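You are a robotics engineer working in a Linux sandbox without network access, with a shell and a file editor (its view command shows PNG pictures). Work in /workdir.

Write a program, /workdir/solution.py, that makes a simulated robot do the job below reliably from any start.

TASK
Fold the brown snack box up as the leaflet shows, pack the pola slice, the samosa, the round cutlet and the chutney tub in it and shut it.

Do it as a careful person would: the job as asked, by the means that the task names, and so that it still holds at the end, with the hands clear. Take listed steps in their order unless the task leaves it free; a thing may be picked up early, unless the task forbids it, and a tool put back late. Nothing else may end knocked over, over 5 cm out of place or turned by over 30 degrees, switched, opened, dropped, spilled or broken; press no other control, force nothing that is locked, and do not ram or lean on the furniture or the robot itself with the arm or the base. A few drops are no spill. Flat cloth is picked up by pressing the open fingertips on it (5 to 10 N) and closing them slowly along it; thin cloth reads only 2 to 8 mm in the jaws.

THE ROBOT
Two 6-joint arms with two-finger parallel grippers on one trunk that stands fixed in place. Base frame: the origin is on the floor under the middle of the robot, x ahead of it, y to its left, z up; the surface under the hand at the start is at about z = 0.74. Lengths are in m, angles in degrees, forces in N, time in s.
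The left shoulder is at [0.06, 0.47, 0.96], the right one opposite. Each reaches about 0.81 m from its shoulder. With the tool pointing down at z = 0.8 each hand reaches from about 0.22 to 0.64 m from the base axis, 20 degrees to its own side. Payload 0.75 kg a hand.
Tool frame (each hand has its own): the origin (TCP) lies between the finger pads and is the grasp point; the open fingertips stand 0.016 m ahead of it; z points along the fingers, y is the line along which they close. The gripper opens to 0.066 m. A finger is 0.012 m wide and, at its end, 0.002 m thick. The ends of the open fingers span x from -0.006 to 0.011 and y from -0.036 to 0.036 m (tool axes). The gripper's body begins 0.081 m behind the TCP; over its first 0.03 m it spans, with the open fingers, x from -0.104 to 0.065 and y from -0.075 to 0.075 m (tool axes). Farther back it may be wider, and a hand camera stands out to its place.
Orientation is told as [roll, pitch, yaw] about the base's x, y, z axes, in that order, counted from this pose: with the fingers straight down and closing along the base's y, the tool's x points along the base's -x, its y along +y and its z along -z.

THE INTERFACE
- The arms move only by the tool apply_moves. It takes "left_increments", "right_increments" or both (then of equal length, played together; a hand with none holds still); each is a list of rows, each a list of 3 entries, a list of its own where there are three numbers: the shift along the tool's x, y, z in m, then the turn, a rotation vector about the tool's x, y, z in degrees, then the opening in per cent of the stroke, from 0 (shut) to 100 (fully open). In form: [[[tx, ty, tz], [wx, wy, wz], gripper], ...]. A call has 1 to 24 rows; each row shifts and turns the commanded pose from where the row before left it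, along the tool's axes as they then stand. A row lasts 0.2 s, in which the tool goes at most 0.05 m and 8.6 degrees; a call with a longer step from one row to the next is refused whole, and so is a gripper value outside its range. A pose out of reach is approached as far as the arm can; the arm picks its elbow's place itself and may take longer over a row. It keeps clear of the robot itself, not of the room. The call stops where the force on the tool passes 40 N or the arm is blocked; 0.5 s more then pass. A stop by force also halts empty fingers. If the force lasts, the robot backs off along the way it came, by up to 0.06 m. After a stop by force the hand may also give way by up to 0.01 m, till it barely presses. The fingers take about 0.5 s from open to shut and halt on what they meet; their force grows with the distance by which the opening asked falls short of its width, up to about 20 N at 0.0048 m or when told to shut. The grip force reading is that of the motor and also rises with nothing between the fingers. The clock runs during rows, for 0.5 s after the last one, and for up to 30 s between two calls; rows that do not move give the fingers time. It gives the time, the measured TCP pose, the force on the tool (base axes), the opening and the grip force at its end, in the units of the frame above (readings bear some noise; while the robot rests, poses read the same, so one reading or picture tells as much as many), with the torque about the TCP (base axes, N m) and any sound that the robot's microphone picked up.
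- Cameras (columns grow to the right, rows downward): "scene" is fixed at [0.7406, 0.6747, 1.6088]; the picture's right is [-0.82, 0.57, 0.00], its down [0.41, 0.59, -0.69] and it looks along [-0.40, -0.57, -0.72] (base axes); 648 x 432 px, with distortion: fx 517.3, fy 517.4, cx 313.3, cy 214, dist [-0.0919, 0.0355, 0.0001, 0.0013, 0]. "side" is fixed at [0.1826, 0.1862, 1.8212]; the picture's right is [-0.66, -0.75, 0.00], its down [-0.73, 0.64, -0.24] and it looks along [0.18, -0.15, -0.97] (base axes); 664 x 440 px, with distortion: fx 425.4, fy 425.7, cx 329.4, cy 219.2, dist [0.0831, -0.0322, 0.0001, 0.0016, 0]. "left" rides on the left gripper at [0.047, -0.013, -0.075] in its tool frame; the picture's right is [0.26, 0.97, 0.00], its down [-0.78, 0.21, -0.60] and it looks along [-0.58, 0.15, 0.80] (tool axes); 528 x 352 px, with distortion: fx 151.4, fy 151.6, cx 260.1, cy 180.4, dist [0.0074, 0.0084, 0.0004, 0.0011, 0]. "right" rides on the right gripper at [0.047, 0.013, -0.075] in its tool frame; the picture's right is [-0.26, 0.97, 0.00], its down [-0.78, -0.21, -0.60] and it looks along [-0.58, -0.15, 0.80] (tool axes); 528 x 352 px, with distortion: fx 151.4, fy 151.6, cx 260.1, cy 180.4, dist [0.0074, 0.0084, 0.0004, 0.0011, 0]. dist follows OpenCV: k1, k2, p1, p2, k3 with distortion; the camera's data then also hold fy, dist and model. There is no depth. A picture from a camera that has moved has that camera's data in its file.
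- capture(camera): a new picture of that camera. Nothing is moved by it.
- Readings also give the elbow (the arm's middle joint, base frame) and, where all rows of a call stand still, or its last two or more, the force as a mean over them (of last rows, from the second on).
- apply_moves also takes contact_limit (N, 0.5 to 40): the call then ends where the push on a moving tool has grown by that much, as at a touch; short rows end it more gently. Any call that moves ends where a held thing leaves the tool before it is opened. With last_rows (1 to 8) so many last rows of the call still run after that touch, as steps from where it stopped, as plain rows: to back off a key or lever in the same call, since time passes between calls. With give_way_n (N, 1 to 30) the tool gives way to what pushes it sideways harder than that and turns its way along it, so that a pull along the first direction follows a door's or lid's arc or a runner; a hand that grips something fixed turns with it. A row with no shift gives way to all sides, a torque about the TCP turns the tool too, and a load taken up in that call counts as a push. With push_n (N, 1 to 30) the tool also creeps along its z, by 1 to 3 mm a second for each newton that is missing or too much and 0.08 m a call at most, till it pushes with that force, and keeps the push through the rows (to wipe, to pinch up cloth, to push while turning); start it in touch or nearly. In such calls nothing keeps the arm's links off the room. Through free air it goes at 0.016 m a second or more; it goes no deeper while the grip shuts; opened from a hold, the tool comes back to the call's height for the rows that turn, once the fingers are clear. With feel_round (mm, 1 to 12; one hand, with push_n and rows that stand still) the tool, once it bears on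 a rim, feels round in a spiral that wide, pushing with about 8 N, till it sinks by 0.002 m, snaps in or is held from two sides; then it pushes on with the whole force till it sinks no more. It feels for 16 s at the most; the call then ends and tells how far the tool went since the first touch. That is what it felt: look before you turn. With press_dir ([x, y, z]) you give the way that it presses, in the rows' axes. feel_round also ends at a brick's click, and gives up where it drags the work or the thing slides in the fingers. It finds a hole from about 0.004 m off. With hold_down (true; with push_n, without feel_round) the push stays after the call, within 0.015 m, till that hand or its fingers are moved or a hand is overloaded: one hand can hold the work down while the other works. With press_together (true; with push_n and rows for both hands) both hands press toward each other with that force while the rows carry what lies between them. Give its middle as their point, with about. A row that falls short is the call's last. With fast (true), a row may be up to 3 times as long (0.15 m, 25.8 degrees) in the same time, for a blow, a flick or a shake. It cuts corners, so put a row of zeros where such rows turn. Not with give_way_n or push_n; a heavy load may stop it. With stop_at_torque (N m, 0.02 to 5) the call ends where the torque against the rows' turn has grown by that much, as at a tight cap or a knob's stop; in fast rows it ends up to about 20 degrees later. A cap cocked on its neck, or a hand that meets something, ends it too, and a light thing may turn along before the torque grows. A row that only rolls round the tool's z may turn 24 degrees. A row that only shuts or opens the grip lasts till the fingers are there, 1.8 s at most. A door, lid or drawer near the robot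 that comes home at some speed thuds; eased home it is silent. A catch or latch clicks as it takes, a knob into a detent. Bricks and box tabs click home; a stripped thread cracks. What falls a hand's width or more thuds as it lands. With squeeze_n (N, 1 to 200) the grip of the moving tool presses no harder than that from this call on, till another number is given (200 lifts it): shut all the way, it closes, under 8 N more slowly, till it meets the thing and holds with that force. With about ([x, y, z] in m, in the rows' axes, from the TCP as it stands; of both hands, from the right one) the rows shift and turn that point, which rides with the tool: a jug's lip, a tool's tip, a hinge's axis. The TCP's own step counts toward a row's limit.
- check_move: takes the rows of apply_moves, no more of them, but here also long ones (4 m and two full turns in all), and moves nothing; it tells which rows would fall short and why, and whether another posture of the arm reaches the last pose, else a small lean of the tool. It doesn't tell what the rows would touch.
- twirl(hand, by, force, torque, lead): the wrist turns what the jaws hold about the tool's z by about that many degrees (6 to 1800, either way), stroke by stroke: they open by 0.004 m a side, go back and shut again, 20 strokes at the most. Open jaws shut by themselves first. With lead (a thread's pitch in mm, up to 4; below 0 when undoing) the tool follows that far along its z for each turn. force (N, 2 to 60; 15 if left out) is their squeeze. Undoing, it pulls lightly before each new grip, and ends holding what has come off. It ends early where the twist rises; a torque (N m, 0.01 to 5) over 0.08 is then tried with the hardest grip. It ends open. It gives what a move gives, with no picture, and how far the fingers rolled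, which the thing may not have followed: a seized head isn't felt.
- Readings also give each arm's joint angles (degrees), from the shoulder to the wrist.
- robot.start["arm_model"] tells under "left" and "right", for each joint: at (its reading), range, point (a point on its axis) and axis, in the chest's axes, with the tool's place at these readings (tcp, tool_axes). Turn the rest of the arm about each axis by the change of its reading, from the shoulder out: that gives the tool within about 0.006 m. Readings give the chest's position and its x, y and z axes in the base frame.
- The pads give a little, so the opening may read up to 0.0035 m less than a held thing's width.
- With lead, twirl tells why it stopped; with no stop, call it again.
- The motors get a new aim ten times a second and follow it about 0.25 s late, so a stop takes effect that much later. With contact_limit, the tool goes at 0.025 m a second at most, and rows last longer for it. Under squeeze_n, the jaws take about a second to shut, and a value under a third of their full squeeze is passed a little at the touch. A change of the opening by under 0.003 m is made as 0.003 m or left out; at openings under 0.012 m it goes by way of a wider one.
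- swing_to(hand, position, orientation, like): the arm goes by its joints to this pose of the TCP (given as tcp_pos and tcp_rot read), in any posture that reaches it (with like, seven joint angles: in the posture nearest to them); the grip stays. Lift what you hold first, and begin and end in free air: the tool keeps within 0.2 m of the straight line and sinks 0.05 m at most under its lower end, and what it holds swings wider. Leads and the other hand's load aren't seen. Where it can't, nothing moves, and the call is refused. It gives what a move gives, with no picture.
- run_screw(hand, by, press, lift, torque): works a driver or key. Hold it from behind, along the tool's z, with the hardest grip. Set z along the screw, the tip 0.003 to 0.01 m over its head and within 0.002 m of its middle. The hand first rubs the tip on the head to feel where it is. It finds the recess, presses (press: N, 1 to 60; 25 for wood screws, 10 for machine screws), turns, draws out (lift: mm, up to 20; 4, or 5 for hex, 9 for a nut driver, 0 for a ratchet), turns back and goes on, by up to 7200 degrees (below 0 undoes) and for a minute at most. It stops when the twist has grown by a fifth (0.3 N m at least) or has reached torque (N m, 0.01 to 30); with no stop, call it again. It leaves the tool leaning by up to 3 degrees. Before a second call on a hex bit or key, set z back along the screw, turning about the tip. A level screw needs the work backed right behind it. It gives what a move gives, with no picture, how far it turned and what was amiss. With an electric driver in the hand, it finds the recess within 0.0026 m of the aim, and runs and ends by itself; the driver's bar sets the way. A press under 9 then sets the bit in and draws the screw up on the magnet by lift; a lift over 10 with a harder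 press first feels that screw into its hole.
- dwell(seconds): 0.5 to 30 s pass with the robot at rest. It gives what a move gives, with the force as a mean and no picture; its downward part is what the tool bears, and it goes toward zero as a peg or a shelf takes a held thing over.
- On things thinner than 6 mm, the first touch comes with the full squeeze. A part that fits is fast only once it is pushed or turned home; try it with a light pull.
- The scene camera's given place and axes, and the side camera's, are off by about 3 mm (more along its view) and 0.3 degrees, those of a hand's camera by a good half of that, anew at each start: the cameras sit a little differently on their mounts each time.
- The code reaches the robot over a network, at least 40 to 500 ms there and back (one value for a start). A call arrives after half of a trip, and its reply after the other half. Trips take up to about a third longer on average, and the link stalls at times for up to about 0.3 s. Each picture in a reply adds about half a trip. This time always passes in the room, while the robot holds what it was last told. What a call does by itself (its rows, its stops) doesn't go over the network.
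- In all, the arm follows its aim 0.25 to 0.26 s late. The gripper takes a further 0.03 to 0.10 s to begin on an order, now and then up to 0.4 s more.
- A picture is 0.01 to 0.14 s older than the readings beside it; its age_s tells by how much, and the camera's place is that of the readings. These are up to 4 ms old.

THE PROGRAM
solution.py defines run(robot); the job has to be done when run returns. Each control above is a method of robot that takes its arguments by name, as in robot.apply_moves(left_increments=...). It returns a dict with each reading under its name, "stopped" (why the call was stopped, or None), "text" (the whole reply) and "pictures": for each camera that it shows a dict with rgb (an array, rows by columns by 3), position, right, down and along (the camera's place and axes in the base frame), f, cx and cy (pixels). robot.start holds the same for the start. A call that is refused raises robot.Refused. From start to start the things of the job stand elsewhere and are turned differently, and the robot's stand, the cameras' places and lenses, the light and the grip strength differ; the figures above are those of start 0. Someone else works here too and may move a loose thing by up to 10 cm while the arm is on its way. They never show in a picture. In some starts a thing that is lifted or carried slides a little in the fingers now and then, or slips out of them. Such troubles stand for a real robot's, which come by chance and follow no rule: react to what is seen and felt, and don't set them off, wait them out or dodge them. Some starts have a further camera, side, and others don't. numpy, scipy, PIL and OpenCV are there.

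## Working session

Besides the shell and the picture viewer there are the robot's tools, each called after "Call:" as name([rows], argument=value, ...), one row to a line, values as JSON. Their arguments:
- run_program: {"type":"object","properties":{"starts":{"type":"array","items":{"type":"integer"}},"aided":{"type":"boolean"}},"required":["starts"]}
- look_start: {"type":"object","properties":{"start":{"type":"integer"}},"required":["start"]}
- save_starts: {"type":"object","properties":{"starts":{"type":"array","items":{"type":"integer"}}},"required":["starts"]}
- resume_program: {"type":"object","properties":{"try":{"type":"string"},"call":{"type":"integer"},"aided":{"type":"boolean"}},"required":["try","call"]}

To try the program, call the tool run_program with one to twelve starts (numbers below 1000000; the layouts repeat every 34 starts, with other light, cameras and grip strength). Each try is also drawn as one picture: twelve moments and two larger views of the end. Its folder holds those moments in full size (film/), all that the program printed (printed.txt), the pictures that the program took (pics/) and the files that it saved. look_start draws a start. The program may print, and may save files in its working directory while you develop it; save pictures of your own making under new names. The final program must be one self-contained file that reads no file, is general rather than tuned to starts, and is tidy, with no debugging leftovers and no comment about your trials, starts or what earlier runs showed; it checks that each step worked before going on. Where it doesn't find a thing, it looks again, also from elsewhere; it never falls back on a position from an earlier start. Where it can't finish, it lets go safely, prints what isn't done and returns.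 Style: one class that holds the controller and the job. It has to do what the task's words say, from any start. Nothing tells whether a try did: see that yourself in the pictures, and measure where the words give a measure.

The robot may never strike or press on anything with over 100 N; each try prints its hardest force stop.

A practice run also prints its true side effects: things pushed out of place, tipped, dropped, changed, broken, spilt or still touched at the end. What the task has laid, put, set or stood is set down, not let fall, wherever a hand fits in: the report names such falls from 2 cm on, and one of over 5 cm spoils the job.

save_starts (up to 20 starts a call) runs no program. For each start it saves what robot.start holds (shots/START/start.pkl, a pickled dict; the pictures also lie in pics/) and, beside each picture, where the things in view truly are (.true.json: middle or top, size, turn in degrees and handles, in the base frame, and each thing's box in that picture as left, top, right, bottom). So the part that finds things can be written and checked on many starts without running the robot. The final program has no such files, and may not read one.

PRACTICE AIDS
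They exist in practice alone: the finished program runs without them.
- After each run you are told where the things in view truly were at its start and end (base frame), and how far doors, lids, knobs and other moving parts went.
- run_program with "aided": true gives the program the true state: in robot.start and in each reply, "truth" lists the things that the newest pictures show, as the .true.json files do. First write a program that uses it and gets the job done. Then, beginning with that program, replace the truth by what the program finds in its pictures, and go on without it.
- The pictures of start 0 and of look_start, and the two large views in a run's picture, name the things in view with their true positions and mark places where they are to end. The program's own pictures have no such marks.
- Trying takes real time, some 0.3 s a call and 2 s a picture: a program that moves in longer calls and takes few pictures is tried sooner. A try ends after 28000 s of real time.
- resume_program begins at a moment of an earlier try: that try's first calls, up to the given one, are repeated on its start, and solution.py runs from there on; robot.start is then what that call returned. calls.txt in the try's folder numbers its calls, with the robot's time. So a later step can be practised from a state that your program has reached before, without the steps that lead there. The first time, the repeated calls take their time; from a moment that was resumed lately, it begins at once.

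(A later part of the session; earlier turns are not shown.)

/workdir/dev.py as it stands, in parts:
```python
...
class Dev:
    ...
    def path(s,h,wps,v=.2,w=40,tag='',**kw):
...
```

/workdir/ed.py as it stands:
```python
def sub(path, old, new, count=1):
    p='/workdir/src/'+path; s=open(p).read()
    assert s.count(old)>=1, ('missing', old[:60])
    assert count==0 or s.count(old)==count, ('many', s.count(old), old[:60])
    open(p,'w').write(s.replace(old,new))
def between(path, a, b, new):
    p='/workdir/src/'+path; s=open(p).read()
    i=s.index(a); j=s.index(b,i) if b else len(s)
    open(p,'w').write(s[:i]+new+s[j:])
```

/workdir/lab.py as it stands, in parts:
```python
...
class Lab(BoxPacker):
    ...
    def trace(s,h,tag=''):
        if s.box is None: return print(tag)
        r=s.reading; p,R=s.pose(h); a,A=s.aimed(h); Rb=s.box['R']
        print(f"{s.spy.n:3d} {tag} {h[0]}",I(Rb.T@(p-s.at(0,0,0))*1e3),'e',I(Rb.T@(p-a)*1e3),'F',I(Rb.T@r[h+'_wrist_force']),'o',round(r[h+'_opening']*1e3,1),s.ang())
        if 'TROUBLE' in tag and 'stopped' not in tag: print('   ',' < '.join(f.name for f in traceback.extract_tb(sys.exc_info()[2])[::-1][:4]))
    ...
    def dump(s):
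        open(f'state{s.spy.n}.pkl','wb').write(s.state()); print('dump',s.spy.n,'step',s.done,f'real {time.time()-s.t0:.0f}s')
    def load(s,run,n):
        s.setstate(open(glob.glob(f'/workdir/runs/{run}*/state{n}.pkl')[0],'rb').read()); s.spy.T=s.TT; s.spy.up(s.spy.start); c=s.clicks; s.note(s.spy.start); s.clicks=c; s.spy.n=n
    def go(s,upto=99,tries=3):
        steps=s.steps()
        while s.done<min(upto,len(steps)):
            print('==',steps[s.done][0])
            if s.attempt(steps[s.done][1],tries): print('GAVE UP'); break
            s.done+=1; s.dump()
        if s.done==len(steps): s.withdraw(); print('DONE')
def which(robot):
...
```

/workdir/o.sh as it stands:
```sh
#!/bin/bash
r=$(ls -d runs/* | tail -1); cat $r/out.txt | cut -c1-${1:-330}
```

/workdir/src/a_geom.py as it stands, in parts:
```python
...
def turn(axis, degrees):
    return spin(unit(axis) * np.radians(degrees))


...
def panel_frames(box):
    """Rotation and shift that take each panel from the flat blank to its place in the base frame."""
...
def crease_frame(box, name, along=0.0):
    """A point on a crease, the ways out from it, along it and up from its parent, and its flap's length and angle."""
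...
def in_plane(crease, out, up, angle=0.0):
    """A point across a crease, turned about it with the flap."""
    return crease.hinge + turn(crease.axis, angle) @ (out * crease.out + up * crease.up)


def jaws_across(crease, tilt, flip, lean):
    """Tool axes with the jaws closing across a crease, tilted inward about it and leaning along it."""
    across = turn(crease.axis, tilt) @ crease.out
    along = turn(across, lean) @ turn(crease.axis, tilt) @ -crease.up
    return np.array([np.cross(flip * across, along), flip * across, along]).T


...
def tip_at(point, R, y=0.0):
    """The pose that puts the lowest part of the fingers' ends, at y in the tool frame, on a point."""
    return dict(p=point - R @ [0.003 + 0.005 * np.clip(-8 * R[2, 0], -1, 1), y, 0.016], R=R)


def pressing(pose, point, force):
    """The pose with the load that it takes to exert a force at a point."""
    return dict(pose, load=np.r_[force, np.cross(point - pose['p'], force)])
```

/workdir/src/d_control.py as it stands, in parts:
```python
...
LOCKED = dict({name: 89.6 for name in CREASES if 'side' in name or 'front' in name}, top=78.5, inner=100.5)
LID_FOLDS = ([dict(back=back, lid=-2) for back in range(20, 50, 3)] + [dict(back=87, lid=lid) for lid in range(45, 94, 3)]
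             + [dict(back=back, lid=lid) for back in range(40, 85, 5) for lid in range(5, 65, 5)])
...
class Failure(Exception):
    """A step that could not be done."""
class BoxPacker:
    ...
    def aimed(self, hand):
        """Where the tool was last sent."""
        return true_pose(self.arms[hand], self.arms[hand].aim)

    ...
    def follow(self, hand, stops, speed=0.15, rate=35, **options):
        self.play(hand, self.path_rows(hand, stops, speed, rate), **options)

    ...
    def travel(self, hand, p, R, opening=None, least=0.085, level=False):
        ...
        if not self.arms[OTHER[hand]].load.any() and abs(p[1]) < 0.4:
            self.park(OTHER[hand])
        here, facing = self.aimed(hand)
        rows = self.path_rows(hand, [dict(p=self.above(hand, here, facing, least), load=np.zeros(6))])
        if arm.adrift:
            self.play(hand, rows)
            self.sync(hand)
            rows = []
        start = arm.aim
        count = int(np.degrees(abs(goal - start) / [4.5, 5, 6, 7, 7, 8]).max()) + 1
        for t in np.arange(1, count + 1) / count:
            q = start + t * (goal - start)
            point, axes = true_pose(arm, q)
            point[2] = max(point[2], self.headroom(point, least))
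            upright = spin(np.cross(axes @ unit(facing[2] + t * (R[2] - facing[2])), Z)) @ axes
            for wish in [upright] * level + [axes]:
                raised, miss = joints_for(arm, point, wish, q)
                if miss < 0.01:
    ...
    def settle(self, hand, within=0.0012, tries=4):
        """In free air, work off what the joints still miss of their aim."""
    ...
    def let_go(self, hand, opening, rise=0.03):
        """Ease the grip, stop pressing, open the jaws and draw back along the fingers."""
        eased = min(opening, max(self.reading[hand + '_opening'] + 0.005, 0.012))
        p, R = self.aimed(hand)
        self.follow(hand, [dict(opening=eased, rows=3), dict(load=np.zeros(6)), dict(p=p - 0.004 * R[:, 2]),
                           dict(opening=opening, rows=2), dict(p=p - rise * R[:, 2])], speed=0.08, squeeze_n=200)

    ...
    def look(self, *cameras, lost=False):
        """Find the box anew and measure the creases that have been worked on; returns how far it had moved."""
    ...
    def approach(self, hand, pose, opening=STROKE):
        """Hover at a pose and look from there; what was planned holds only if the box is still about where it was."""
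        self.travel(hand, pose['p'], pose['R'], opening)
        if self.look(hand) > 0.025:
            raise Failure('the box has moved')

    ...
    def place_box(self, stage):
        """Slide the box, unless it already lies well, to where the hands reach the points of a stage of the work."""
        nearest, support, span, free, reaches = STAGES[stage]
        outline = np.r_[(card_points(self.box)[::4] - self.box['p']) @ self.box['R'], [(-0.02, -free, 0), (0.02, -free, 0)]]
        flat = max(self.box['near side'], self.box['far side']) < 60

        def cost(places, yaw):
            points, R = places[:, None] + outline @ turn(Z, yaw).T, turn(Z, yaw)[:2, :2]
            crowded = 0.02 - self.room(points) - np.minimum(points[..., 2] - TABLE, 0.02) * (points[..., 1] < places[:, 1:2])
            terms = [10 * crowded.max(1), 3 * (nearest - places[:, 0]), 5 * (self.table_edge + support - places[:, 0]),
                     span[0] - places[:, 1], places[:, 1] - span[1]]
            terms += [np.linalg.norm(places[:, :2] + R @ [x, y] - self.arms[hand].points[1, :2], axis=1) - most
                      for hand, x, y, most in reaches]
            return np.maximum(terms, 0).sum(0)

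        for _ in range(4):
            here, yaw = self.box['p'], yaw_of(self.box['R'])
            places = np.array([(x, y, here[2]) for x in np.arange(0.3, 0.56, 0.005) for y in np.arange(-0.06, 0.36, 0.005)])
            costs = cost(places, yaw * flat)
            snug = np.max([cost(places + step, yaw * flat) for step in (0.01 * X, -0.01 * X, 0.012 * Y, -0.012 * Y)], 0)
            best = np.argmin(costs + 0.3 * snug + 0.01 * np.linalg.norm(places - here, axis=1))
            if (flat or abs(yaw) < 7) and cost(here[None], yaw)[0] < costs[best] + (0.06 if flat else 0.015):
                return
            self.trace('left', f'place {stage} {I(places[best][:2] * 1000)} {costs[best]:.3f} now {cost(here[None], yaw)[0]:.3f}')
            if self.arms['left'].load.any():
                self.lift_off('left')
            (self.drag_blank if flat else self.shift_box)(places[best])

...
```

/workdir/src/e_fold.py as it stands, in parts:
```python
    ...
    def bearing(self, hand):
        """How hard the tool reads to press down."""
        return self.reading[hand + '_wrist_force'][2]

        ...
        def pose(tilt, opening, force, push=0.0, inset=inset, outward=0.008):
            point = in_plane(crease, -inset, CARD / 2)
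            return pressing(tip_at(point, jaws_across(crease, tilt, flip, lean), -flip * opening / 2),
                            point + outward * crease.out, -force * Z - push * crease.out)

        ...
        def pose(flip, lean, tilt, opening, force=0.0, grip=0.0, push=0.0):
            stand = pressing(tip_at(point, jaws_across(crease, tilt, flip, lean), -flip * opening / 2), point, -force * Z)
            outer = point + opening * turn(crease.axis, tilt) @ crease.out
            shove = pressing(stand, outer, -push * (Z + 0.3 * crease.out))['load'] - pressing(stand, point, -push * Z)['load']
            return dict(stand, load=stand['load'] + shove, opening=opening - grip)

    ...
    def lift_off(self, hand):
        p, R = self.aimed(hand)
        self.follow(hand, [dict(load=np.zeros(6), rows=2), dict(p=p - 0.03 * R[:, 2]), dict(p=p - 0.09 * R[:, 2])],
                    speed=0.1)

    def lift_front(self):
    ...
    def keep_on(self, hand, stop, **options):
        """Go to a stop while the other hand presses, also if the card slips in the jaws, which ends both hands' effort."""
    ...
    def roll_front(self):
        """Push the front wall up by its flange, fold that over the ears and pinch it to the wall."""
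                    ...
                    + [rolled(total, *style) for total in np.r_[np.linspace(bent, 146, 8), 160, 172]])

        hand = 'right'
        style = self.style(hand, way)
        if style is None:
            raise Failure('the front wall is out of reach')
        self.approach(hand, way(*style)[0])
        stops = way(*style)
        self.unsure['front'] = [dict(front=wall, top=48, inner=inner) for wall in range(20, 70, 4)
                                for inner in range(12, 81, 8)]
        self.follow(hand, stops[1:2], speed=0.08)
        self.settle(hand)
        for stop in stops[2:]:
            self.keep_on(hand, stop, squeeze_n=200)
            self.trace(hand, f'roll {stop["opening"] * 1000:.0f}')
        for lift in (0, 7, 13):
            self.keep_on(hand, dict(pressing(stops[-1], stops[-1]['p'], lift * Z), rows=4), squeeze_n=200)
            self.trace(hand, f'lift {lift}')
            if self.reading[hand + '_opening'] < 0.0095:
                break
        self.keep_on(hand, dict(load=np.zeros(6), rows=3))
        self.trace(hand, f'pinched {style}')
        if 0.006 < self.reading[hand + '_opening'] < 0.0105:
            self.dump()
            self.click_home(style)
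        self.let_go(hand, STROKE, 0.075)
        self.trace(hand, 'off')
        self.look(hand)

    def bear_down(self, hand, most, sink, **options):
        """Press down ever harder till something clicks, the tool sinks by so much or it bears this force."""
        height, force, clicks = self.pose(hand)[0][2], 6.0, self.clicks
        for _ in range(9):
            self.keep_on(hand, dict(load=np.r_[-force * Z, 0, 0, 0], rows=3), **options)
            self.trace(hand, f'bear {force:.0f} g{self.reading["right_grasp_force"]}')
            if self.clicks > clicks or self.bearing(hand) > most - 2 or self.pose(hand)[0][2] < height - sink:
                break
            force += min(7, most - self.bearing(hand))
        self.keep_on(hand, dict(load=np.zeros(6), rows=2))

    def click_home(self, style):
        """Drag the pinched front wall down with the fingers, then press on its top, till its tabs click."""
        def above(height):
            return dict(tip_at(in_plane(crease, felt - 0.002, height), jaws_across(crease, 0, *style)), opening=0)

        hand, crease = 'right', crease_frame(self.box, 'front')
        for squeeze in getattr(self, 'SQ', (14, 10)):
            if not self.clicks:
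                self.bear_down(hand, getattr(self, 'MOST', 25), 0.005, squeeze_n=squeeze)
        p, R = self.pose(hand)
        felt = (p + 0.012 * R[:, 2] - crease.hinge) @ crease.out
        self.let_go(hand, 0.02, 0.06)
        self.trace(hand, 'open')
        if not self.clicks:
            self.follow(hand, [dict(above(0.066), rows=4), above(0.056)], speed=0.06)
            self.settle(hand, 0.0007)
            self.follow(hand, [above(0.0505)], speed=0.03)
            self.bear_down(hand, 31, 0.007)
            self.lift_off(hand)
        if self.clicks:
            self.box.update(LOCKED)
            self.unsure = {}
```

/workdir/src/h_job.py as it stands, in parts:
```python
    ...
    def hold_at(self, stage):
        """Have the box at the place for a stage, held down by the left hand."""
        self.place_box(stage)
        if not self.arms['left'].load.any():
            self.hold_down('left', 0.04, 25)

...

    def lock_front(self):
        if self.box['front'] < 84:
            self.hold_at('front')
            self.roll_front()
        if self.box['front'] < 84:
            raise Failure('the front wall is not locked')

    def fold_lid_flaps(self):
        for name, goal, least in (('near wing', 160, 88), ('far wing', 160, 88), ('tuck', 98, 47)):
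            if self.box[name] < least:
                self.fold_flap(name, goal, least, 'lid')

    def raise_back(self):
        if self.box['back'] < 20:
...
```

```bash
cd /workdir; cat src/a_geom.py
```

```text
import functools
from types import SimpleNamespace

import cv2
import numpy as np
from scipy.spatial import ConvexHull
from scipy.spatial.transform import Rotation

X, Y, Z = np.eye(3)
TABLE = 0.74            # height of the table top
CARD = 0.003            # thickness of the card
STROKE = 0.066          # widest opening of a gripper
DOWN = np.diag([-1.0, 1.0, -1.0])


# ---------------------------------------------------------------- geometry

def unit(v):
    v = np.asarray(v, float)
    return v / np.maximum(np.linalg.norm(v, axis=-1, keepdims=True), 1e-12)


def spin(vector):
    """Rotation matrix of a rotation vector in radians."""
    return Rotation.from_rotvec(vector).as_matrix()


def turn(axis, degrees):
    return spin(unit(axis) * np.radians(degrees))


def rotvec(matrix):
    return Rotation.from_matrix(matrix).as_rotvec()


def from_rpy(angles):
    return Rotation.from_euler('xyz', angles, degrees=True).as_matrix() @ DOWN


def _panels():
    """The blank's panels: parent, a point of the crease, the way out from it, outline (flat, mm)."""
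    def mirrored(half):
        return half + [(-x, y) for x, y in reversed(half)]

    table = {
        'base': (None, (0, 0), (0, 1), mirrored([(96.5, -101.5), (96.5, 101.5)])),
        'front': ('base', (0, -101.5), (0, -1), mirrored([(96.5, -149.5), (96.5, -101.5)])),
        'top': ('front', (0, -149.5), (0, -1), mirrored([(93.5, -156), (93.5, -149.5)])),
        'inner': ('top', (0, -156), (0, -1), mirrored([(90.5, -202.5), (93.5, -156)])),
        'back': ('base', (0, 101.5), (0, 1), mirrored([(96.5, 101.5), (96.5, 149.5)])),
        'lid': ('back', (0, 149.5), (0, 1), mirrored([(92, 149.5), (92, 343.5)])),
        'tuck': ('lid', (0, 343.5), (0, 1), mirrored([(85.5, 343.5), (75.5, 383.5)])),
    }
    for s, tag in ((-1, 'near'), (1, 'far')):
        for name, parent, crease, out, outline in (
                ('side', 'base', (96.5, 0), (1, 0), [(96.5, -98.5), (144, -98.5), (144, 98.5), (96.5, 98.5)]),
                ('front ear', tag + ' side', (120, -98.5), (0, -1),
                 [(99.5, -157.5), (133, -157.5), (142, -137), (142, -98.5), (99.5, -98.5)]),
                ('back ear', tag + ' side', (120, 98.5), (0, 1),
                 [(99.5, 98.5), (142, 98.5), (142, 135), (132, 154.5), (99.5, 154.5)]),
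                ('wing', 'lid', (92, 250), (1, 0),
                 [(92, 156.5), (101, 159.5), (110, 167), (121, 181), (131.5, 200), (131.5, 320.5), (92, 336.5)])):
            points = [(s * x, y) for x, y in outline][::s]
            table[f'{tag} {name}'] = (parent, (s * crease[0], crease[1]), (s * out[0], out[1]), points)

    def lift(points):
        points = np.array(points, float)
        return np.concatenate([points, np.zeros(points.shape[:-1] + (1,))], -1)

    return {name: dict(parent=parent, crease=lift(crease) / 1000, out=lift(out), axis=np.cross(lift(out), Z),
                       outline=lift(outline) / 1000)
            for name, (parent, crease, out, outline) in table.items()}


PANELS = _panels()
NAMES = list(PANELS)
CREASES = NAMES[1:]
BOX_SIZE = 6 + len(CREASES)


def _chain(name):
    return [] if name == 'base' else _chain(PANELS[name]['parent']) + [name]


MOVED_BY = np.array([[crease in _chain(name) for crease in CREASES] for name in NAMES])


def panel_frames(box):
    """Rotation and shift that take each panel from the flat blank to its place in the base frame."""
    frames = {'base': (box['R'], box['p'])}
    for name in CREASES:
        panel = PANELS[name]
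        R, t = frames[panel['parent']]
        fold = turn(panel['axis'], box[name])
        frames[name] = (R @ fold, t + R @ (panel['crease'] - fold @ panel['crease']))
    return frames


def flat_box(x, y, yaw):
    return dict({name: 0.0 for name in CREASES}, p=np.array([x, y, TABLE + CARD / 2]), R=turn(Z, yaw))


def moved_box(box, change):
    moved = dict(box, p=box['p'] + change[:3], R=spin(change[3:6]) @ box['R'])
    moved.update({name: box[name] + np.degrees(angle) for name, angle in zip(CREASES, change[6:])})
    return moved


def yaw_of(R):
    return np.degrees(np.arctan2(R[1, 0], R[0, 0]))


def _rim_samples(step=0.006):
    """Points along all panel edges and slots: panel, place, outward normal, panel joined there (or -1)."""
    rows = []

    def along(index, a, b, joined):
        length = np.linalg.norm(b - a)
        count = max(1, int(length / step))
        for t in (np.arange(count) + 0.5) / count:
            point = a + t * (b - a)
            normal = np.cross(unit(b - a), Z)
            rows.append((index, point, normal, joined(point + 0.001 * normal)))

    def neighbour(point):
        for index, name in enumerate(NAMES):
            if cv2.pointPolygonTest(PANELS[name]['outline'][:, :2].astype('f') * 1000,
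                                    tuple(point[:2] * 1000), False) > 0:
                return index
        return -1

    for index, name in enumerate(NAMES):
        outline = PANELS[name]['outline']
        for a, b in zip(outline, np.roll(outline, -1, 0)):
            along(index, a, b, neighbour)
    for s in (-1, 1):
        slot = np.array([[-18, -2.2, 0], [-18, 2.2, 0], [18, 2.2, 0], [18, -2.2, 0]]) / 1000 + [s * 0.053, -0.095, 0]
        for a, b in zip(slot, np.roll(slot, -1, 0)):
            along(0, a, b, lambda point: -2)
    index, point, normal, joined = (np.array(column) for column in zip(*rows))
    tab = (index == NAMES.index('inner')) & (normal[:, 1] < -0.9) & (abs(abs(point[:, 0]) - 0.0525) < 0.017)
    point[tab, 1] -= 0.003
    return index, point, normal, joined


RIM_PANEL, RIM_POINT, RIM_NORMAL, RIM_JOINED = _rim_samples()


def card_points(box):
    """Points along the edges of all panels and half way in from them, in the base frame."""
    points = []
    for name, (R, t) in panel_frames(box).items():
        rim = RIM_POINT[RIM_PANEL == NAMES.index(name)]
        points.append(np.r_[rim, (rim[::2] + rim.mean(0)) / 2] @ R.T + t)
    return np.concatenate(points)


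FINGER = np.array([(x, y, z) for xs, ys, z in (((-2, 8), (0, 2), 16), ((-15, 25), (5, 26), -40),
                                               ((-17, 31), (6, 29), -55), ((-10, 24), (7, 29), -66))
                   for x in xs for y in ys]) / 1000


def finger_points(side, opening):
    """Corners of one finger in the tool frame."""
    return (FINGER + [0, opening / 2, 0]) * [1, side, 1]


HAND = np.array([(x, y, z) for z in (-0.081, -0.111)
                 for x, y in ((-0.104, -0.03), (-0.104, 0.03), (0.065, -0.04), (0.065, 0.04),
                              (-0.02, -0.075), (-0.02, 0.075), (0.03, -0.075), (0.03, 0.075))])
FINGER_FACES = ConvexHull(FINGER).equations
HAND_FACES = ConvexHull(np.r_[HAND, HAND * [0.7, 1, 1] - 0.06 * Z]).equations


def hand_gap(pose, opening, points):
    """About how far the nearest of these points is from the fingers and the gripper's body."""
    local = (points - pose['p']) @ pose['R']
    folded = np.c_[local[:, 0], abs(local[:, 1]) - opening / 2, local[:, 2]]
    return min((where @ faces[:, :3].T + faces[:, 3]).max(1).min()
               for where, faces in ((folded, FINGER_FACES), (local, HAND_FACES)))


def crease_frame(box, name, along=0.0):
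    """A point on a crease, the ways out from it, along it and up from its parent, and its flap's length and angle."""
    panel = PANELS[name]
    R, t = panel_frames(box)[panel['parent']]
    return SimpleNamespace(hinge=t + R @ (panel['crease'] + along * panel['axis']), out=R @ panel['out'],
                           axis=R @ panel['axis'], up=R[:, 2], angle=box[name],
                           length=((panel['outline'] - panel['crease']) @ panel['out']).max())


def in_plane(crease, out, up, angle=0.0):
    """A point across a crease, turned about it with the flap."""
    return crease.hinge + turn(crease.axis, angle) @ (out * crease.out + up * crease.up)


def jaws_across(crease, tilt, flip, lean):
    """Tool axes with the jaws closing across a crease, tilted inward about it and leaning along it."""
    across = turn(crease.axis, tilt) @ crease.out
    along = turn(across, lean) @ turn(crease.axis, tilt) @ -crease.up
    return np.array([np.cross(flip * across, along), flip * across, along]).T


def curl_plan(length, angle, most, goal):
    """How far inside a crease one fingertip stands, and the flap's angle, tool's tilt and opening that curl it."""
    def edge(fold):
        return (length - 0.5j * CARD) * np.exp(1j * np.radians(fold))

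    inset = min(STROKE - 0.005 - edge(angle).real, length + 0.003)
    foot = -inset + 0.5j * CARD
    overlap, way = (edge(angle) - foot).imag + 0.002, []
    for fold in np.linspace(angle, goal, 2 + int((goal - angle) / 6)):
        span = edge(fold) - foot
        tilt = np.degrees(np.angle(span) - np.arcsin(min(overlap / abs(span), 1)))
        tilt = min(most, max(tilt, np.interp(fold, [min(angle, 55), 110], [-2, most])))
        jaw = np.exp(1j * np.radians(tilt))
        width = (span / jaw).real - 0.09 * (span / jaw).imag
        if fold - tilt > 85:
            face = np.exp(1j * np.radians(fold - 90))
            width = (CARD / 2 - (foot / face).real) / (jaw / face).real
            if way and ((span / jaw).real < 0.005 or abs(foot + width * jaw) < 0.012):
                break
        way.append((fold, tilt, width))
    return inset, np.array(way)


def tip_at(point, R, y=0.0):
    """The pose that puts the lowest part of the fingers' ends, at y in the tool frame, on a point."""
    return dict(p=point - R @ [0.003 + 0.005 * np.clip(-8 * R[2, 0], -1, 1), y, 0.016], R=R)


def pressing(pose, point, force):
    """The pose with the load that it takes to exert a force at a point."""
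    return dict(pose, load=np.r_[force, np.cross(point - pose['p'], force)])
```

```bash
cd /workdir; cp src/e_fold.py src_old/e_fold_v4.py; cat > /tmp/e.py <<'EOF'
from ed import *
between('e_fold.py', "        self.keep_on(hand, dict(load=np.zeros(6), rows=3))\n        self.trace(hand, f'pinched", None, '''        self.keep_on(hand, dict(load=np.zeros(6), rows=3))
        self.trace(hand, f'pinched {style}')
        if 0.006 < self.reading[hand + '_opening'] < 0.0105:
            self.unsure['front'] += [dict(front=wall, top=76, inner=102) for wall in (85, 89)]
            for squeeze in (14, 10):
                self.bear_down(hand, 25, 0.005, squeeze_n=squeeze)
        self.let_go(hand, STROKE, 0.075)
        self.trace(hand, 'off')
        if self.clicks:
            self.box, self.unsure = dict(self.box, **LOCKED), {}
        self.look(hand)

    def bear_down(self, hand, most, sink, **options):
        """Press down ever harder till both tabs have clicked, the tool sinks by so much or it bears this force."""
        height, force = self.pose(hand)[0][2], 6.0
        for _ in range(9):
            if self.clicks > 1 or self.bearing(hand) > most - 2 or self.pose(hand)[0][2] < height - sink:
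                break
            self.keep_on(hand, dict(load=np.r_[-force * Z, 0, 0, 0], rows=3), **options)
            self.trace(hand, f'bear {force:.0f}')
            force += min(7, most - self.bearing(hand))
        self.keep_on(hand, dict(load=np.zeros(6), rows=2))

    def press_front(self):
        """Press on the top of the rolled front wall till its tabs click."""
        def above(height, flip, lean):
            return tip_at(in_plane(crease_frame(self.box, 'front'), -0.004, height),
                          jaws_across(crease_frame(self.box, 'near side'), 0, flip, lean))

        hand = 'right'
        style = self.style(hand, lambda *style: [above(0.085, *style), above(0.045, *style)], (0, 6, -6))
        if style is None:
            raise Failure('the front wall is out of reach')
        self.approach(hand, above(0.085, *style))
        self.follow(hand, [above(0.057, *style)], speed=0.06)
        self.settle(hand)
        self.follow(hand, [above(0.0505, *style)], speed=0.03)
        self.bear_down(hand, 31, 0.007)
        self.lift_off(hand)
''')
sub('e_fold.py', '''        p, R = self.aimed(hand)
        self.follow(hand, [dict(load=np.zeros(6), rows=2), dict(p=p - 0.03 * R[:, 2]), dict(p=p - 0.09 * R[:, 2])],
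                    speed=0.1)
''', '''        """Take a hand that presses on something back along its fingers."""
        p, R = self.aimed(hand)
        if self.arms[hand].load.any():
            self.follow(hand, [dict(load=np.zeros(6), rows=2), dict(p=p - 0.03 * R[:, 2]), dict(p=p - 0.09 * R[:, 2])],
                        speed=0.1)
''')
sub('e_fold.py', '''        self.bear_down(hand, 31, 0.007)
        self.lift_off(hand)
''', '''        self.bear_down(hand, 31, 0.007)
        self.follow(hand, [above(0.085, *style)], speed=0.08)
''')
sub('d_control.py', '''            if self.arms['left'].load.any():
                self.lift_off('left')
''', '''            self.lift_off('left')
''')
between('h_job.py', "    def lock_front(self):", "    def fold_lid_flaps", '''    def lock_front(self):
        if self.box['front'] < 84:
            self.hold_at('front')
            self.roll_front()
        self.lift_off('left')
        if self.box['front'] >= 84 and self.clicks < 2:
            self.press_front()
        if not self.clicks:
            self.unsure['front'] = [dict(front=89, top=76, inner=102)] + HALF_ROLLED
            raise Failure('the tabs of the front wall have not clicked')
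        self.box.update(LOCKED)

''')
sub('e_fold.py', '''        self.unsure['front'] = [dict(front=wall, top=48, inner=inner) for wall in range(20, 70, 4)
                                for inner in range(12, 81, 8)]
''', '''        self.unsure['front'] = HALF_ROLLED
''')
sub('e_fold.py', "self.unsure['front'] += [dict(front=wall, top=76, inner=102) for wall in (85, 89)]", "self.unsure['front'] = HALF_ROLLED + ROLLED")
sub('h_job.py', "[dict(front=89, top=76, inner=102)] + HALF_ROLLED", "HALF_ROLLED + ROLLED")
sub('d_control.py', "LID_FOLDS = (", '''HALF_ROLLED = [dict(front=wall, top=48, inner=inner) for wall in range(20, 70, 4) for inner in range(12, 81, 8)]
ROLLED = [dict(front=wall, top=76, inner=102) for wall in (85, 89)]
LID_FOLDS = (''')
EOF
python3 /tmp/e.py; grep -n "trim" src/*.py | cut -c1-170; cat src/c_arm.py
```

```text
src/c_arm.py:22:        aim=None, adrift=True, heading=np.zeros(6), trim=np.zeros(6), load=np.zeros(6), opening=STROKE,
src/d_control.py:71:        arm.command, arm.aim, arm.heading, arm.trim, arm.load = (p, R), arm.q, np.zeros(6), np.zeros(6), np.zeros(6)
src/d_control.py:79:        p, R, _, _ = forward(arm, q - give(arm, q, load) + LAG * arm.heading + arm.trim)
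src/d_control.py:99:            arm.aim, arm.heading, arm.trim, arm.load = arm.q, np.zeros(6), np.zeros(6), np.zeros(6)
src/d_control.py:186:            arm.trim = arm.trim + miss * np.where(onward, 1, 0.3 * off)
src/d_control.py:194:        arm.trim = arm.trim + np.linalg.solve(forward(arm, arm.q)[2], off)
# ---------------------------------------------------------------- arms

HANDS = ('left', 'right')
JOINTS = [0, 1, 3, 4, 5, 6]
STIFFNESS = np.array([60.0, 280, 220, 42, 100, 10])             # N m per radian
LAG = np.radians([0.22, 0.72, 0.45, 0.2, 0.2, 0.36])            # by which friction keeps a joint behind
PLATFORM = (0.195, 0.88)                                        # front edge and top of the robot's stand
ARM_DOUBT = np.r_[[0.02, 0.02, 0.02, 0.04, 0.04, 0.04], [0.004] * 3, [0.012] * 3, [0.0018] * 3, [0.003] * 3]


def make_arm(start, hand):
    """An arm's model, and its state: what was commanded, aimed at and read."""
    model, chest = start['arm_model'][hand], np.array(start['chest position'])
    u, _, v = np.linalg.svd(np.array(model['tool_axes']).T)
    position, R = np.array(start[hand + '_tcp_pos']), from_rpy(start[hand + '_tcp_rot'])
    camera, axes = camera_pose(start['pictures'][hand])
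    return SimpleNamespace(
        at=np.radians(model['at'])[JOINTS], limits=np.radians(model['range'])[JOINTS],
        points=np.array(model['point'])[JOINTS] + chest, axes=unit(np.array(model['axis'])[JOINTS]),
        tcp=np.array(model['tcp']) + chest, R=u @ v, mount=(R.T @ (camera - position), axes @ R),
        error=np.zeros(len(ARM_DOUBT)), command=(position, R), q=np.radians(start[hand + '_joint angles'])[JOINTS],
        aim=None, adrift=True, heading=np.zeros(6), trim=np.zeros(6), load=np.zeros(6), opening=STROKE,
        laden=False)


def forward(arm, q):
    """Tool position and rotation, Jacobian and joint places of the arm as its motors tell it."""
    R, t, axes, points = np.eye(3), np.zeros(3), [], []
    for axis, point, step in zip(arm.axes, arm.points, spin(arm.axes * (q - arm.at)[:, None])):
        axes.append(R @ axis)
        points.append(R @ point + t)
        R, t = R @ step, t + R @ (point - step @ point)
    p, axes, points = R @ arm.tcp + t, np.array(axes), np.array(points)
    return p, R @ arm.R, np.vstack([np.cross(axes, p - points).T, axes.T]), points


def inverse(arm, p, R, q):
    """Joint angles near q for a pose as the motors tell it, and by how much they miss it."""
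    for _ in range(40):
        here, facing, J, _ = forward(arm, q)
        miss = np.r_[p - here, 0.2 * rotvec(R @ facing.T)]
        if np.linalg.norm(miss) < 2e-5:
            break
        J[3:] *= 0.2
        step = J.T @ np.linalg.solve(J @ J.T + 1e-5 * np.eye(6), miss)
        q = np.clip(q + step * min(1, 0.4 / abs(step).max()), *arm.limits.T)
    return q, np.linalg.norm(miss)


def true_pose(arm, q):
    """Where the tool really is at these joint readings."""
    p, R, _, _ = forward(arm, q + arm.error[:6])
    lean = spin(arm.error[9:12])
    return arm.points[1] + arm.error[6:9] + lean @ (p - arm.points[1]), lean @ R


def joints_for(arm, p, R, q):
    """The joint readings near q at which the tool really is at this pose, and by how much they miss it."""
    lean = spin(arm.error[9:12])
    q, miss = inverse(arm, arm.points[1] + lean.T @ (p - arm.points[1] - arm.error[6:9]), lean.T @ R, q + arm.error[:6])
    return q - arm.error[:6], miss


def allowed(arm, q, p, R, bend):
    """Whether the joints are in range, elbow and wrist are bent, and the hand is clear of stand and table."""
    margin = np.degrees(np.minimum(q - arm.limits[:, 0], arm.limits[:, 1] - q))
    hand = p + HAND @ R.T
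    return (margin.min() > 5 and np.degrees(q[2]) > bend and abs(q[3]) < 2 and np.degrees(q[4]) > 9
            and hand[:, 2].min() > TABLE + 0.02 and not ((hand[:, 0] < PLATFORM[0]) & (hand[:, 2] < PLATFORM[1])).any())


def posture(arm, p, R, bend=22):
    """Joint readings for a pose with the elbow up, or None where it is out of reach or meets the robot."""
    wrist = p - 0.2 * R[:, 2] - arm.points[1]
    seed = np.array([arm.axes[0, 2] * np.arctan2(wrist[1], wrist[0]), 0.5, 1.2, 0, 1.5, 0])
    _, facing, J, _ = forward(arm, seed)
    seed[5] = np.arctan2(np.cross(facing[:, 1], R[:, 1]) @ J[3:, 5], facing[:, 1] @ R[:, 1])
    q, miss = joints_for(arm, p, R, seed)
    return q if miss < 0.001 and allowed(arm, q, p, R, bend) else None


def track(arm, poses, bend=22):
    """Joint readings along straight lines through poses, or None where the arm cannot follow them."""
    joints = [posture(arm, poses[0]['p'], poses[0]['R'], bend)]
    if joints[0] is None:
        return None
    for first, second in zip(poses, poses[1:]):
        shift, twist = second['p'] - first['p'], rotvec(second['R'] @ first['R'].T)
        count = int(max(np.linalg.norm(shift) / 0.05, np.linalg.norm(twist) / 0.16)) + 1
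        for t in np.arange(1, count + 1) / count:
            p, R = first['p'] + t * shift, spin(t * twist) @ first['R']
            q, miss = joints_for(arm, p, R, joints[-1])
            if miss > 0.001 or abs(q - joints[-1]).max() > 0.7 or not allowed(arm, q, p, R, bend):
                return None
            joints.append(q)
    return np.array(joints)


def give(arm, q, load):
    """How far the joints yield to their own weight and to a force and torque that the tool exerts."""
    _, R, J, points = forward(arm, q)
    centres = np.array([(points[1] + points[2]) / 2, (points[2] + points[3]) / 2, points[4],
                        points[4] + R @ [-0.02, 0, 0.11]])
    weights = np.outer([0.45, 0.4, 0.25, 0.42], -9.8 * Z)
    sag = [np.cross(centres[first:] - points[j], weights[first:]).sum(0) @ J[3:, j]
           for j, first in enumerate((0, 0, 1, 2, 3, 3))]
    return (sag - J.T @ load) / STIFFNESS


def cross_matrix(v):
    return np.cross(np.eye(3), v)
```

```bash
cd /workdir; cat > /tmp/e.py <<'EOF'
from ed import *
sub('d_control.py', "        start = arm.aim\n        count = int(np.degrees(abs(goal", "        start, arm.trim = arm.aim, np.zeros(6)\n        count = int(np.degrees(abs(goal")
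EOF
python3 /tmp/e.py
cat > build.py <<'EOF'
import ast,glob,re,sys
src=''.join(open(f).read() for f in sorted(glob.glob('/workdir/src/[a-h]_*.py')))
drop=set()
for n in ast.walk(ast.parse(src)):
    if isinstance(n,ast.Expr) and isinstance(n.value,ast.Call) and isinstance(n.value.func,ast.Attribute) and n.value.func.attr in('trace','check','dump'):
        drop|=set(range(n.lineno,n.end_lineno+1))
out=''.join(l for i,l in enumerate(src.splitlines(True),1) if i not in drop)
compile(out,'s','exec')
assert not re.search(r'\bI\(|getattr\(self',out)
open(sys.argv[1] if len(sys.argv)>1 else '/workdir/solution.py','w').write(out)
print(len(out.splitlines()),'lines; longest',max(map(len,out.splitlines())))
EOF
python3 build.py /tmp/sol.py
cat > res.sh <<'EOF'
#!/bin/bash
# usage: res.sh upto tries  -> solution.py resumes from a dump
cat > /workdir/solution.py <<EOT
import sys; sys.path.insert(0,'/workdir')
from lab import *
def run(robot):
    s=Lab(robot,*which(robot)); s.go($1,${2:-3})
EOT
EOF
cat > fresh.sh <<'EOF'
#!/bin/bash
cat > /workdir/solution.py <<EOT
import sys; sys.path.insert(0,'/workdir')
from lab import *
def run(robot):
    Lab(robot).go($1,${2:-3})
EOT
EOF
chmod +x res.sh fresh.sh; ./res.sh 8 2
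```

```text
1881 lines; longest 158
```

Call:
resume_program(try="runs/109_start17", call=335, aided=true)

```text
start 17: the program ran to its end; ended at 743 s after 92 calls; force stops 0; side effects: none; picture: runs/112_start17/film.png
truly, at the start (base frame, m): brown snack box middle [0.393, 0.122, 0.741], turned 32.0 degrees; pola slice middle [0.539, -0.193, 0.761], turned -101.0 degrees; brown snack box inside top [0.392, 0.124, 0.743], turned 32.0 degrees; samosa middle [0.458, -0.177, 0.759], turned -101.0 degrees; round cutlet middle [0.375, -0.16, 0.759], turned 79.0 degrees; chutney tub middle [0.294, -0.144, 0.761], turned -101.0 degrees; small white board middle [0.416, -0.169, 0.745], turned -101.0 degrees; brown snack box left front ear middle [0.358, -0.05, 0.741], turned to -0.0 degrees (shut 90.0, open 0.0); brown snack box left side middle [0.291, 0.058, 0.741], turned to 0.0 degrees (shut 90.0, open 0.0); brown snack box back wall middle [0.327, 0.229, 0.741], turned to -0.0 degrees (shut 90.0, open 0.0); brown snack box left back ear middle [0.225, 0.165, 0.741], turned to 0.0 degrees (shut 90.0, open 0.0); brown snack box inner wall middle [0.488, -0.031, 0.741], turned to 0.0 degrees (shut 90.0, open 0.0); brown snack box wall top middle [0.474, -0.008, 0.741], turned to -0.0 degrees (shut 90.0, open 0.0); brown snack box front wall middle [0.46, 0.015, 0.741], turned to -0.0 degrees (shut 90.0, open 0.0); brown snack box right side middle [0.496, 0.186, 0.741], turned to 0.0 degrees (shut 90.0, open 0.0); brown snack box right back ear middle [0.429, 0.292, 0.741], turned to 0.0 degrees (shut 90.0, open 0.0)
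truly, at the end (base frame, m): brown snack box middle [0.375, 0.099, 0.741], turned 1.0 degrees; pola slice middle [0.539, -0.193, 0.761], turned -101.0 degrees; brown snack box inside top [0.375, 0.101, 0.743], turned 1.0 degrees; samosa middle [0.458, -0.178, 0.759], turned -101.0 degrees; round cutlet middle [0.375, -0.161, 0.759], turned 79.0 degrees; chutney tub middle [0.294, -0.145, 0.761], turned -101.0 degrees; brown snack box inner wall middle [0.378, -0.011, 0.796], turned to 66.4 degrees (shut 90.0, open 0.0); brown snack box wall top middle [0.378, -0.032, 0.783], turned to 36.4 degrees (shut 90.0, open 0.0); brown snack box right back ear middle [0.444, 0.2, 0.767], turned to 87.5 degrees (shut 90.0, open 0.0); brown snack box front wall middle [0.378, -0.018, 0.761], turned to 52.1 degrees (shut 90.0, open 0.0); brown snack box left back ear middle [0.302, 0.196, 0.767], turned to 89.4 degrees (shut 90.0, open 0.0); brown snack box back wall middle [0.372, 0.225, 0.742], turned to 0.0 degrees (shut 90.0, open 0.0); brown snack box right front ear middle [0.447, 0.0, 0.767], turned to 85.8 degrees (shut 90.0, open 0.0); brown snack box left front ear middle [0.309, -0.002, 0.767], turned to 87.7 degrees (shut 90.0, open 0.0); brown snack box right side middle [0.473, 0.101, 0.766], turned to 86.5 degrees (shut 90.0, open 0.0); brown snack box left side middle [0.277, 0.096, 0.766], turned to 86.1 degrees (shut 90.0, open 0.0)
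truly, parts that move: brown snack box left front ear turns from 90 (shut) to 0 (open) degrees: -0 at the start, -0 to 97.7 on the way, 87.7 at the end; brown snack box left side turns from 90 (shut) to 0 (open) degrees: 0 at the start, 0 to 89.8 on the way, 86.1 at the end; brown snack box back wall turns from 90 (shut) to 0 (open) degrees: -0 at the start, -0 to 0.3 on the way, 0 at the end; brown snack box left back ear turns from 90 (shut) to 0 (open) degrees: 0 at the start, 0 to 90.2 on the way, 89.4 at the end; brown snack box inner wall turns from 90 (shut) to 0 (open) degrees: 0 at the start, 0 to 112.2 on the way, 66.4 at the end; brown snack box wall top turns from 90 (shut) to 0 (open) degrees: -0 at the start, -0.8 to 80.4 on the way, 36.4 at the end; brown snack box front wall turns from 90 (shut) to 0 (open) degrees: -0 at the start, -0.2 to 90.8 on the way, 52.1 at the end; brown snack box right side turns from 90 (shut) to 0 (open) degrees: 0 at the start, 0 to 88.4 on the way, 86.5 at the end
```

```bash
cd /workdir; ./o.sh 130 | grep -v " roll " | head -150
```

```text
== locking the front wall
338 FIT 73 0.85 d 0,1 -0.5 
361 lift 0 r 4,-102,30 e 1,-6,0 F 2,0,3 o 2.0 
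362 pinched (-1, 0) r 4,-102,30 e 1,-6,0 F 1,1,1 o 2.0 
363 off r 5,-99,102 e 2,-3,-3 F 0,-1,-1 o 65.8 front=55 top=22 inner=14 nfe=88 ffe=86
366 FIT 226 0.64 d -1,0 0.2 front=53/55 top=47/22! inner=43/14!
367 TROUBLE the tabs of the front wall have not clicked l -4,97,91 e -3,1,-3 F 3,-2,-3 o 40.0 top=23
    lock_front < attempt
375 FIT 324 0.74 d -1,0 0.2 front=46/50 top=47/23! inner=12/15
377 FIT 79 0.63 d -1,0 0.3 top=47/23!
379 hold l 1,47,17 e 1,0,-1 F -2,2,25 o 40.0 front=49 T=373,95,0
382 BADFIT 60 0.64 d -1,6 -0.1 front=40/49! top=42/23! inner=7/15!
   !! 401 apply_moves stopped in row 2 (right hand): the held thing left the tool; the commanded pose is now the measured one []
   !! 404 apply_moves stopped in row 2 (right hand): the held thing left the tool; the commanded pose is now the measured one []
409 lift 0 r 12,-99,40 e 9,-3,10 F 4,3,-3 o 8.3 
410 pinched (-1, 0) r 12,-99,40 e 9,-3,10 F 3,2,-3 o 8.3 
411 bear 6 r 12,-99,40 e 9,-4,10 F 2,2,2 o 8.7 top=68 inner=112
412 bear 13 r 12,-99,40 e 9,-4,10 F 1,-1,6 o 8.7 
413 bear 20 r 12,-99,40 e 9,-4,10 F 1,-1,13 o 8.7 
414 bear 27 r 12,-100,39 e 9,-4,9 F -1,-3,17 o 9.0 
415 bear 34 r 11,-100,33 e 8,-4,3 F 4,5,18 o 9.0 
417 bear 6 r 10,-100,32 e 7,-4,2 F 0,0,0 o 8.8 T=375,100,2
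418 bear 13 r 10,-100,32 e 7,-4,2 F 0,-3,0 o 8.8 T=375,100,1
419 bear 20 r 10,-101,31 e 7,-5,2 F 2,1,7 o 8.8 
420 bear 27 r 10,-101,30 e 7,-5,0 F 4,4,12 o 9.0 
421 bear 34 r 7,-101,22 e 4,-5,-8 F 4,6,8 o 9.1 
423 off r 8,-96,116 e 5,0,11 F 0,0,-3 o 65.9 front=52 top=36 inner=66 ns=86 fs=86 nfe=88 ffe=86
426 FIT 277 0.81 d -1,-1 0.4 front=52/52 top=49/36! inner=53/66!
427 TROUBLE the tabs of the front wall have not clicked l 2,90,100 e 2,-1,6 F 3,-3,-2 o 40.0 T=375,99,1
    lock_front < attempt
GAVE UP
```

```bash
cd /workdir; ./o.sh 130 | grep " roll " | head -50; grep -h -E " roll |lift |bear|pinched" runs/109_start17/out.txt | cut -c1-120 | head -30
```

```text
344 roll 66 r 2,-183,69 e -1,-1,-2 F -3,-4,2 o 65.5 inner=15
345 roll 66 r 1,-167,76 e -2,0,-1 F -3,-4,0 o 65.5 front=45 top=45
346 roll 66 r 1,-150,79 e -2,1,-1 F -3,-5,0 o 65.4 front=55 top=49 inner=18
347 roll 66 r -1,-134,78 e -4,1,-1 F -2,-5,2 o 65.4 front=62 top=54 inner=19
348 roll 66 r -2,-119,74 e -5,1,-1 F -2,-5,2 o 65.4 front=70 top=58 inner=21
349 roll 66 r -2,-105,66 e -5,1,-3 F -2,-5,2 o 65.5 front=77 top=64 inner=23 fs=85 ffe=88
350 roll 66 r -4,-95,53 e -7,-1,-7 F -2,-5,1 o 65.8 front=62 top=44 inner=16 ffe=86
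351 roll 46 r -2,-96,46 e -5,-9,-17 F -4,-8,-1 o 46.8 front=70 top=43
352 roll 45 r -1,-96,44 e -4,-11,-17 F -6,-8,0 o 44.2 front=71
353 roll 43 r 0,-93,42 e -3,-10,-16 F -5,-8,0 o 44.2 front=74
354 roll 42 r 2,-91,41 e -1,-9,-14 F -6,-11,0 o 41.4 front=80 ffe=88
355 roll 39 r 3,-91,38 e 0,-8,-12 F 0,-3,2 o 38.9 front=81
356 roll 36 r 3,-90,35 e 0,-6,-9 F 1,-2,2 o 36.3 front=83 nfe=89
357 roll 33 r 3,-92,28 e 0,-6,-12 F 4,4,0 o 33.5 front=82
358 roll 28 r 3,-93,28 e 0,-5,-8 F 4,4,-1 o 27.0 front=84 top=37 inner=14
359 roll 0 r 4,-102,29 e 1,-10,-2 F 2,-3,5 o 2.0 front=90 top=4 inner=6 nfe=90 ffe=90 T=373,94,0
360 roll 0 r 4,-102,29 e 1,-6,0 F 3,1,4 o 2.0 
388 roll 66 r 3,-178,76 e 0,0,0 F -4,-4,3 o 65.9 front=33 top=48 inner=25
389 roll 66 r 3,-163,82 e 0,1,0 F -3,-3,3 o 65.9 front=44 top=46
390 roll 66 r 3,-147,84 e 0,1,0 F -3,-5,1 o 65.8 front=55
391 roll 66 r 2,-133,82 e -1,1,0 F -3,-4,2 o 65.8 front=65
392 roll 66 r 2,-118,78 e -1,2,-1 F -2,-5,1 o 65.8 front=76 ffe=87
393 roll 66 r 1,-106,71 e -2,1,-2 F -2,-5,1 o 65.8 front=84 top=48 nfe=89 ffe=89
394 roll 66 r 1,-97,62 e -2,-1,-3 F -2,-6,3 o 65.8 front=91 top=53 inner=26 nfe=93 ffe=94
395 roll 48 r 1,-96,58 e -2,-6,-8 F -2,-6,9 o 48.7 top=58 inner=29 nfe=98 ffe=96
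396 roll 46 r 2,-94,54 e -1,-7,-9 F -4,-7,5 o 45.9 top=63 inner=36
397 roll 44 r 3,-90,53 e 0,-6,-7 F -5,-8,6 o 45.9 inner=42
398 roll 43 r 4,-89,50 e 1,-6,-7 F -5,-7,5 o 43.1 top=68 inner=48 fs=87 nfe=95 ffe=95
399 roll 41 r 4,-89,48 e 1,-7,-4 F -5,-11,8 o 40.9 inner=53
400 roll 37 r 5,-91,42 e 2,-7,-3 F 0,-4,9 o 37.7 top=69 inner=62 ns=87 nfe=94 ffe=94
403 roll 33 r 8,-90,39 e 5,-4,-2 F 4,3,-2 o 33.5 inner=70 fs=88 T=374,98,1
406 roll 28 r 10,-91,40 e 7,-2,4 F 2,3,1 o 28.1 top=70 inner=75 nfe=92 ffe=92 T=375,100,1
407 roll 0 r 12,-99,40 e 9,-7,8 F 0,-4,-3 o 8.4 top=69 inner=111 ns=88 fs=88 nfe=90 ffe=90 T=376,101,2
408 roll 0 r 12,-99,40 e 9,-3,10 F 4,4,0 o 8.3 
344 roll 66 r 2,-184,69 e -1,-1,-2 F -3,-4,1 o 65.5 inner=15
345 roll 66 r 2,-167,76 e -1,0,-1 F -3,-3,1 o 65.5 front=45 top=45 inner=16
346 roll 66 r 1,-150,79 e -2,1,-1 F -3,-5,2 o 65.4 front=54 top=49 inner=18
347 roll 66 r 0,-134,78 e -3,1,-1 F -2,-5,2 o 65.4 front=62 top=54 inner=19
348 roll 66 r -1,-119,74 e -4,1,-2 F -3,-6,2 o 65.4 front=70 top=58 inner=21
349 roll 66 r -2,-105,65 e -5,1,-3 F -3,-6,3 o 65.5 front=77 top=64 inner=23 fs=85 ffe=88
350 roll 66 r -2,-94,55 e -5,0,-5 F -3,-6,2 o 65.5 front=83 top=70 inner=25 nfe=89 ffe=89
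351 roll 46 r -2,-91,53 e -5,-4,-10 F -4,-5,4 o 47.0 front=84 top=73 inner=32 fs=87 nfe=91 ffe=91
352 roll 45 r -2,-88,52 e -5,-3,-8 F -3,-5,5 o 44.0 front=87 top=77 ns=88 nfe=93
353 roll 43 r -1,-86,50 e -4,-3,-8 F -4,-5,5 o 44.0 front=88 top=82 fs=88 nfe=92
354 roll 42 r -1,-85,47 e -4,-3,-8 F -4,-7,4 o 41.2 top=89 inner=33 ns=89 fs=89
355 roll 39 r 0,-85,43 e -3,-2,-6 F 0,1,5 o 38.5 front=91 top=93 inner=34 nfe=93 ffe=93
356 roll 36 r 0,-86,38 e -3,-2,-6 F 0,2,5 o 36.0 top=97 inner=37 ns=90 fs=90
357 roll 33 r 1,-88,35 e -2,-2,-5 F 1,2,3 o 32.3 inner=44 nfe=92 ffe=92
360 roll 28 r 2,-89,36 e -1,-1,0 F -1,-2,-4 o 28.0 inner=49 nfe=90 ffe=90 T=372,94,0
361 roll 0 r 5,-92,38 e 2,0,6 F 5,7,-1 o 17.6 front=89 top=90 inner=72 ns=89 fs=89 T=374,97,1
362 roll 0 r 5,-93,38 e 2,3,8 F 5,7,0 o 16.0 top=84 inner=82
363 lift 0 r 5,-93,38 e 2,3,8 F 4,7,0 o 15.5 top=82 inner=83
364 lift 7 r 6,-96,39 e 3,0,9 F 3,6,-7 o 8.3 front=90 top=71 inner=109 T=375,97,1
365 pinched (-1, 0) r 6,-96,39 e 3,0,9 F 3,5,-4 o 8.3 T=375,98,1
```

```bash
cd /workdir; cat > /tmp/e.py <<'EOF'
from ed import *
between('e_fold.py', "    def roll_front(self):", "    def bear_down", '''    def roll_front(self):
        """Push the front wall up by its flange, fold that over the ears and pinch it to the wall."""
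        def on_flange(wall, top, inner, lever):
            R, t = panel_frames(dict(self.box, front=wall, top=top, inner=inner))['inner']
            return t + R @ [0, -0.156 - lever, -CARD / 2], R[:, 2]

        def raised(share, flip, lean, off=0.0, up=0.0):
            """The inner fingertip on the flange, this far on the way to the upright wall."""
            crease, box = crease_frame(self.box, 'front'), self.box
            point, normal = on_flange(box['front'] + share * (89 - box['front']), box['top'] + 13 * share,
                                      box['inner'] + 6 * share, 0.028)
            point = point - off * normal + up * Z
            return dict(pressing(tip_at(point, jaws_across(crease, -26, flip, lean), -flip * STROKE / 2), point,
                                 4.5 * share * turn(crease.axis, -20) @ normal), opening=STROKE, rows=2)

        def rolled(total, flip, lean):
            """The inner fingertip on the flange, folded this far from the upright wall, and the outer one behind that."""
            crease = crease_frame(self.box, 'front')
            top = np.interp(total, [80, 115, 150, 180], [60, 80, 85, 72])
            inner, normal = on_flange(89, top, total - top, np.interp(total, [90, 120], [0.032, 0.038]))
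            span = in_plane(crease, min(0.038, (inner - crease.hinge)[2]), -CARD / 2, 89) - inner
            tilt, opening = np.degrees(np.arctan2(span[2], span @ crease.out)), np.linalg.norm(span)
            pose = tip_at(inner, jaws_across(crease, max(tilt, -28), flip, lean), -flip * opening / 2)
            prop = max(0, 0.26 - np.cross(inner - crease.hinge, 7 * normal) @ crease.axis) / 0.038
            load = (pressing(pose, inner, 7 * normal)['load']
                    + pressing(pose, in_plane(crease, 0, 0.038), -prop * crease.out)['load'])
            return dict(pose, load=load * np.interp(total, [135, 155], [1, 0]),
                        opening=opening - 0.002 if total < 150 else 0.0072, rows=2)

        def way(*style):
            bent = min(self.box['top'] + self.box['inner'] + 28, 110)
            return ([raised(0, *style, 0.01, up) for up in (0.03, 0)]
                    + [raised(share, *style) for share in np.linspace(0, 1, 7)]
                    + [rolled(total, *style) for total in np.r_[np.linspace(bent, 146, 8), 160, 172]])

        hand = 'right'
        style = self.style(hand, way)
        if style is None:
            raise Failure('the front wall is out of reach')
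        self.approach(hand, way(*style)[0])
        stops = way(*style)
        self.unsure['front'] = HALF_ROLLED
        self.follow(hand, stops[1:2], speed=0.08)
        self.settle(hand)
        for stop in stops[2:]:
            self.keep_on(hand, stop, squeeze_n=200)
            self.trace(hand, f'roll {stop["opening"] * 1000:.0f}')
        self.dump()
        self.seat_tabs()

    def seat_tabs(self):
        """With the rolled wall pinched, ease its tabs over the base and drag them down into their slots."""
        hand = 'right'
        for lift in (0, 7, 13):
            self.keep_on(hand, dict(load=np.r_[lift * Z, 0, 0, 0], rows=4), squeeze_n=200)
            self.trace(hand, f'lift {lift}')
            if self.reading[hand + '_opening'] < 0.011:
                break
        if 0.008 < self.reading[hand + '_opening'] < 0.012:
            self.unsure['front'] = HALF_ROLLED + ROLLED
            self.bear_down(hand, 22, 0.003)
            self.keep_on(hand, dict(opening=0, rows=3), squeeze_n=14)
            self.trace(hand, 'shut')
            self.bear_down(hand, 25, 0.005)
        self.let_go(hand, STROKE, 0.075)
        self.trace(hand, 'off')
        if self.clicks:
            self.box, self.unsure = dict(self.box, **LOCKED), {}
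        self.look(hand)

''')
EOF
python3 /tmp/e.py; ./res.sh 6 1
```

```text
(no output)
```

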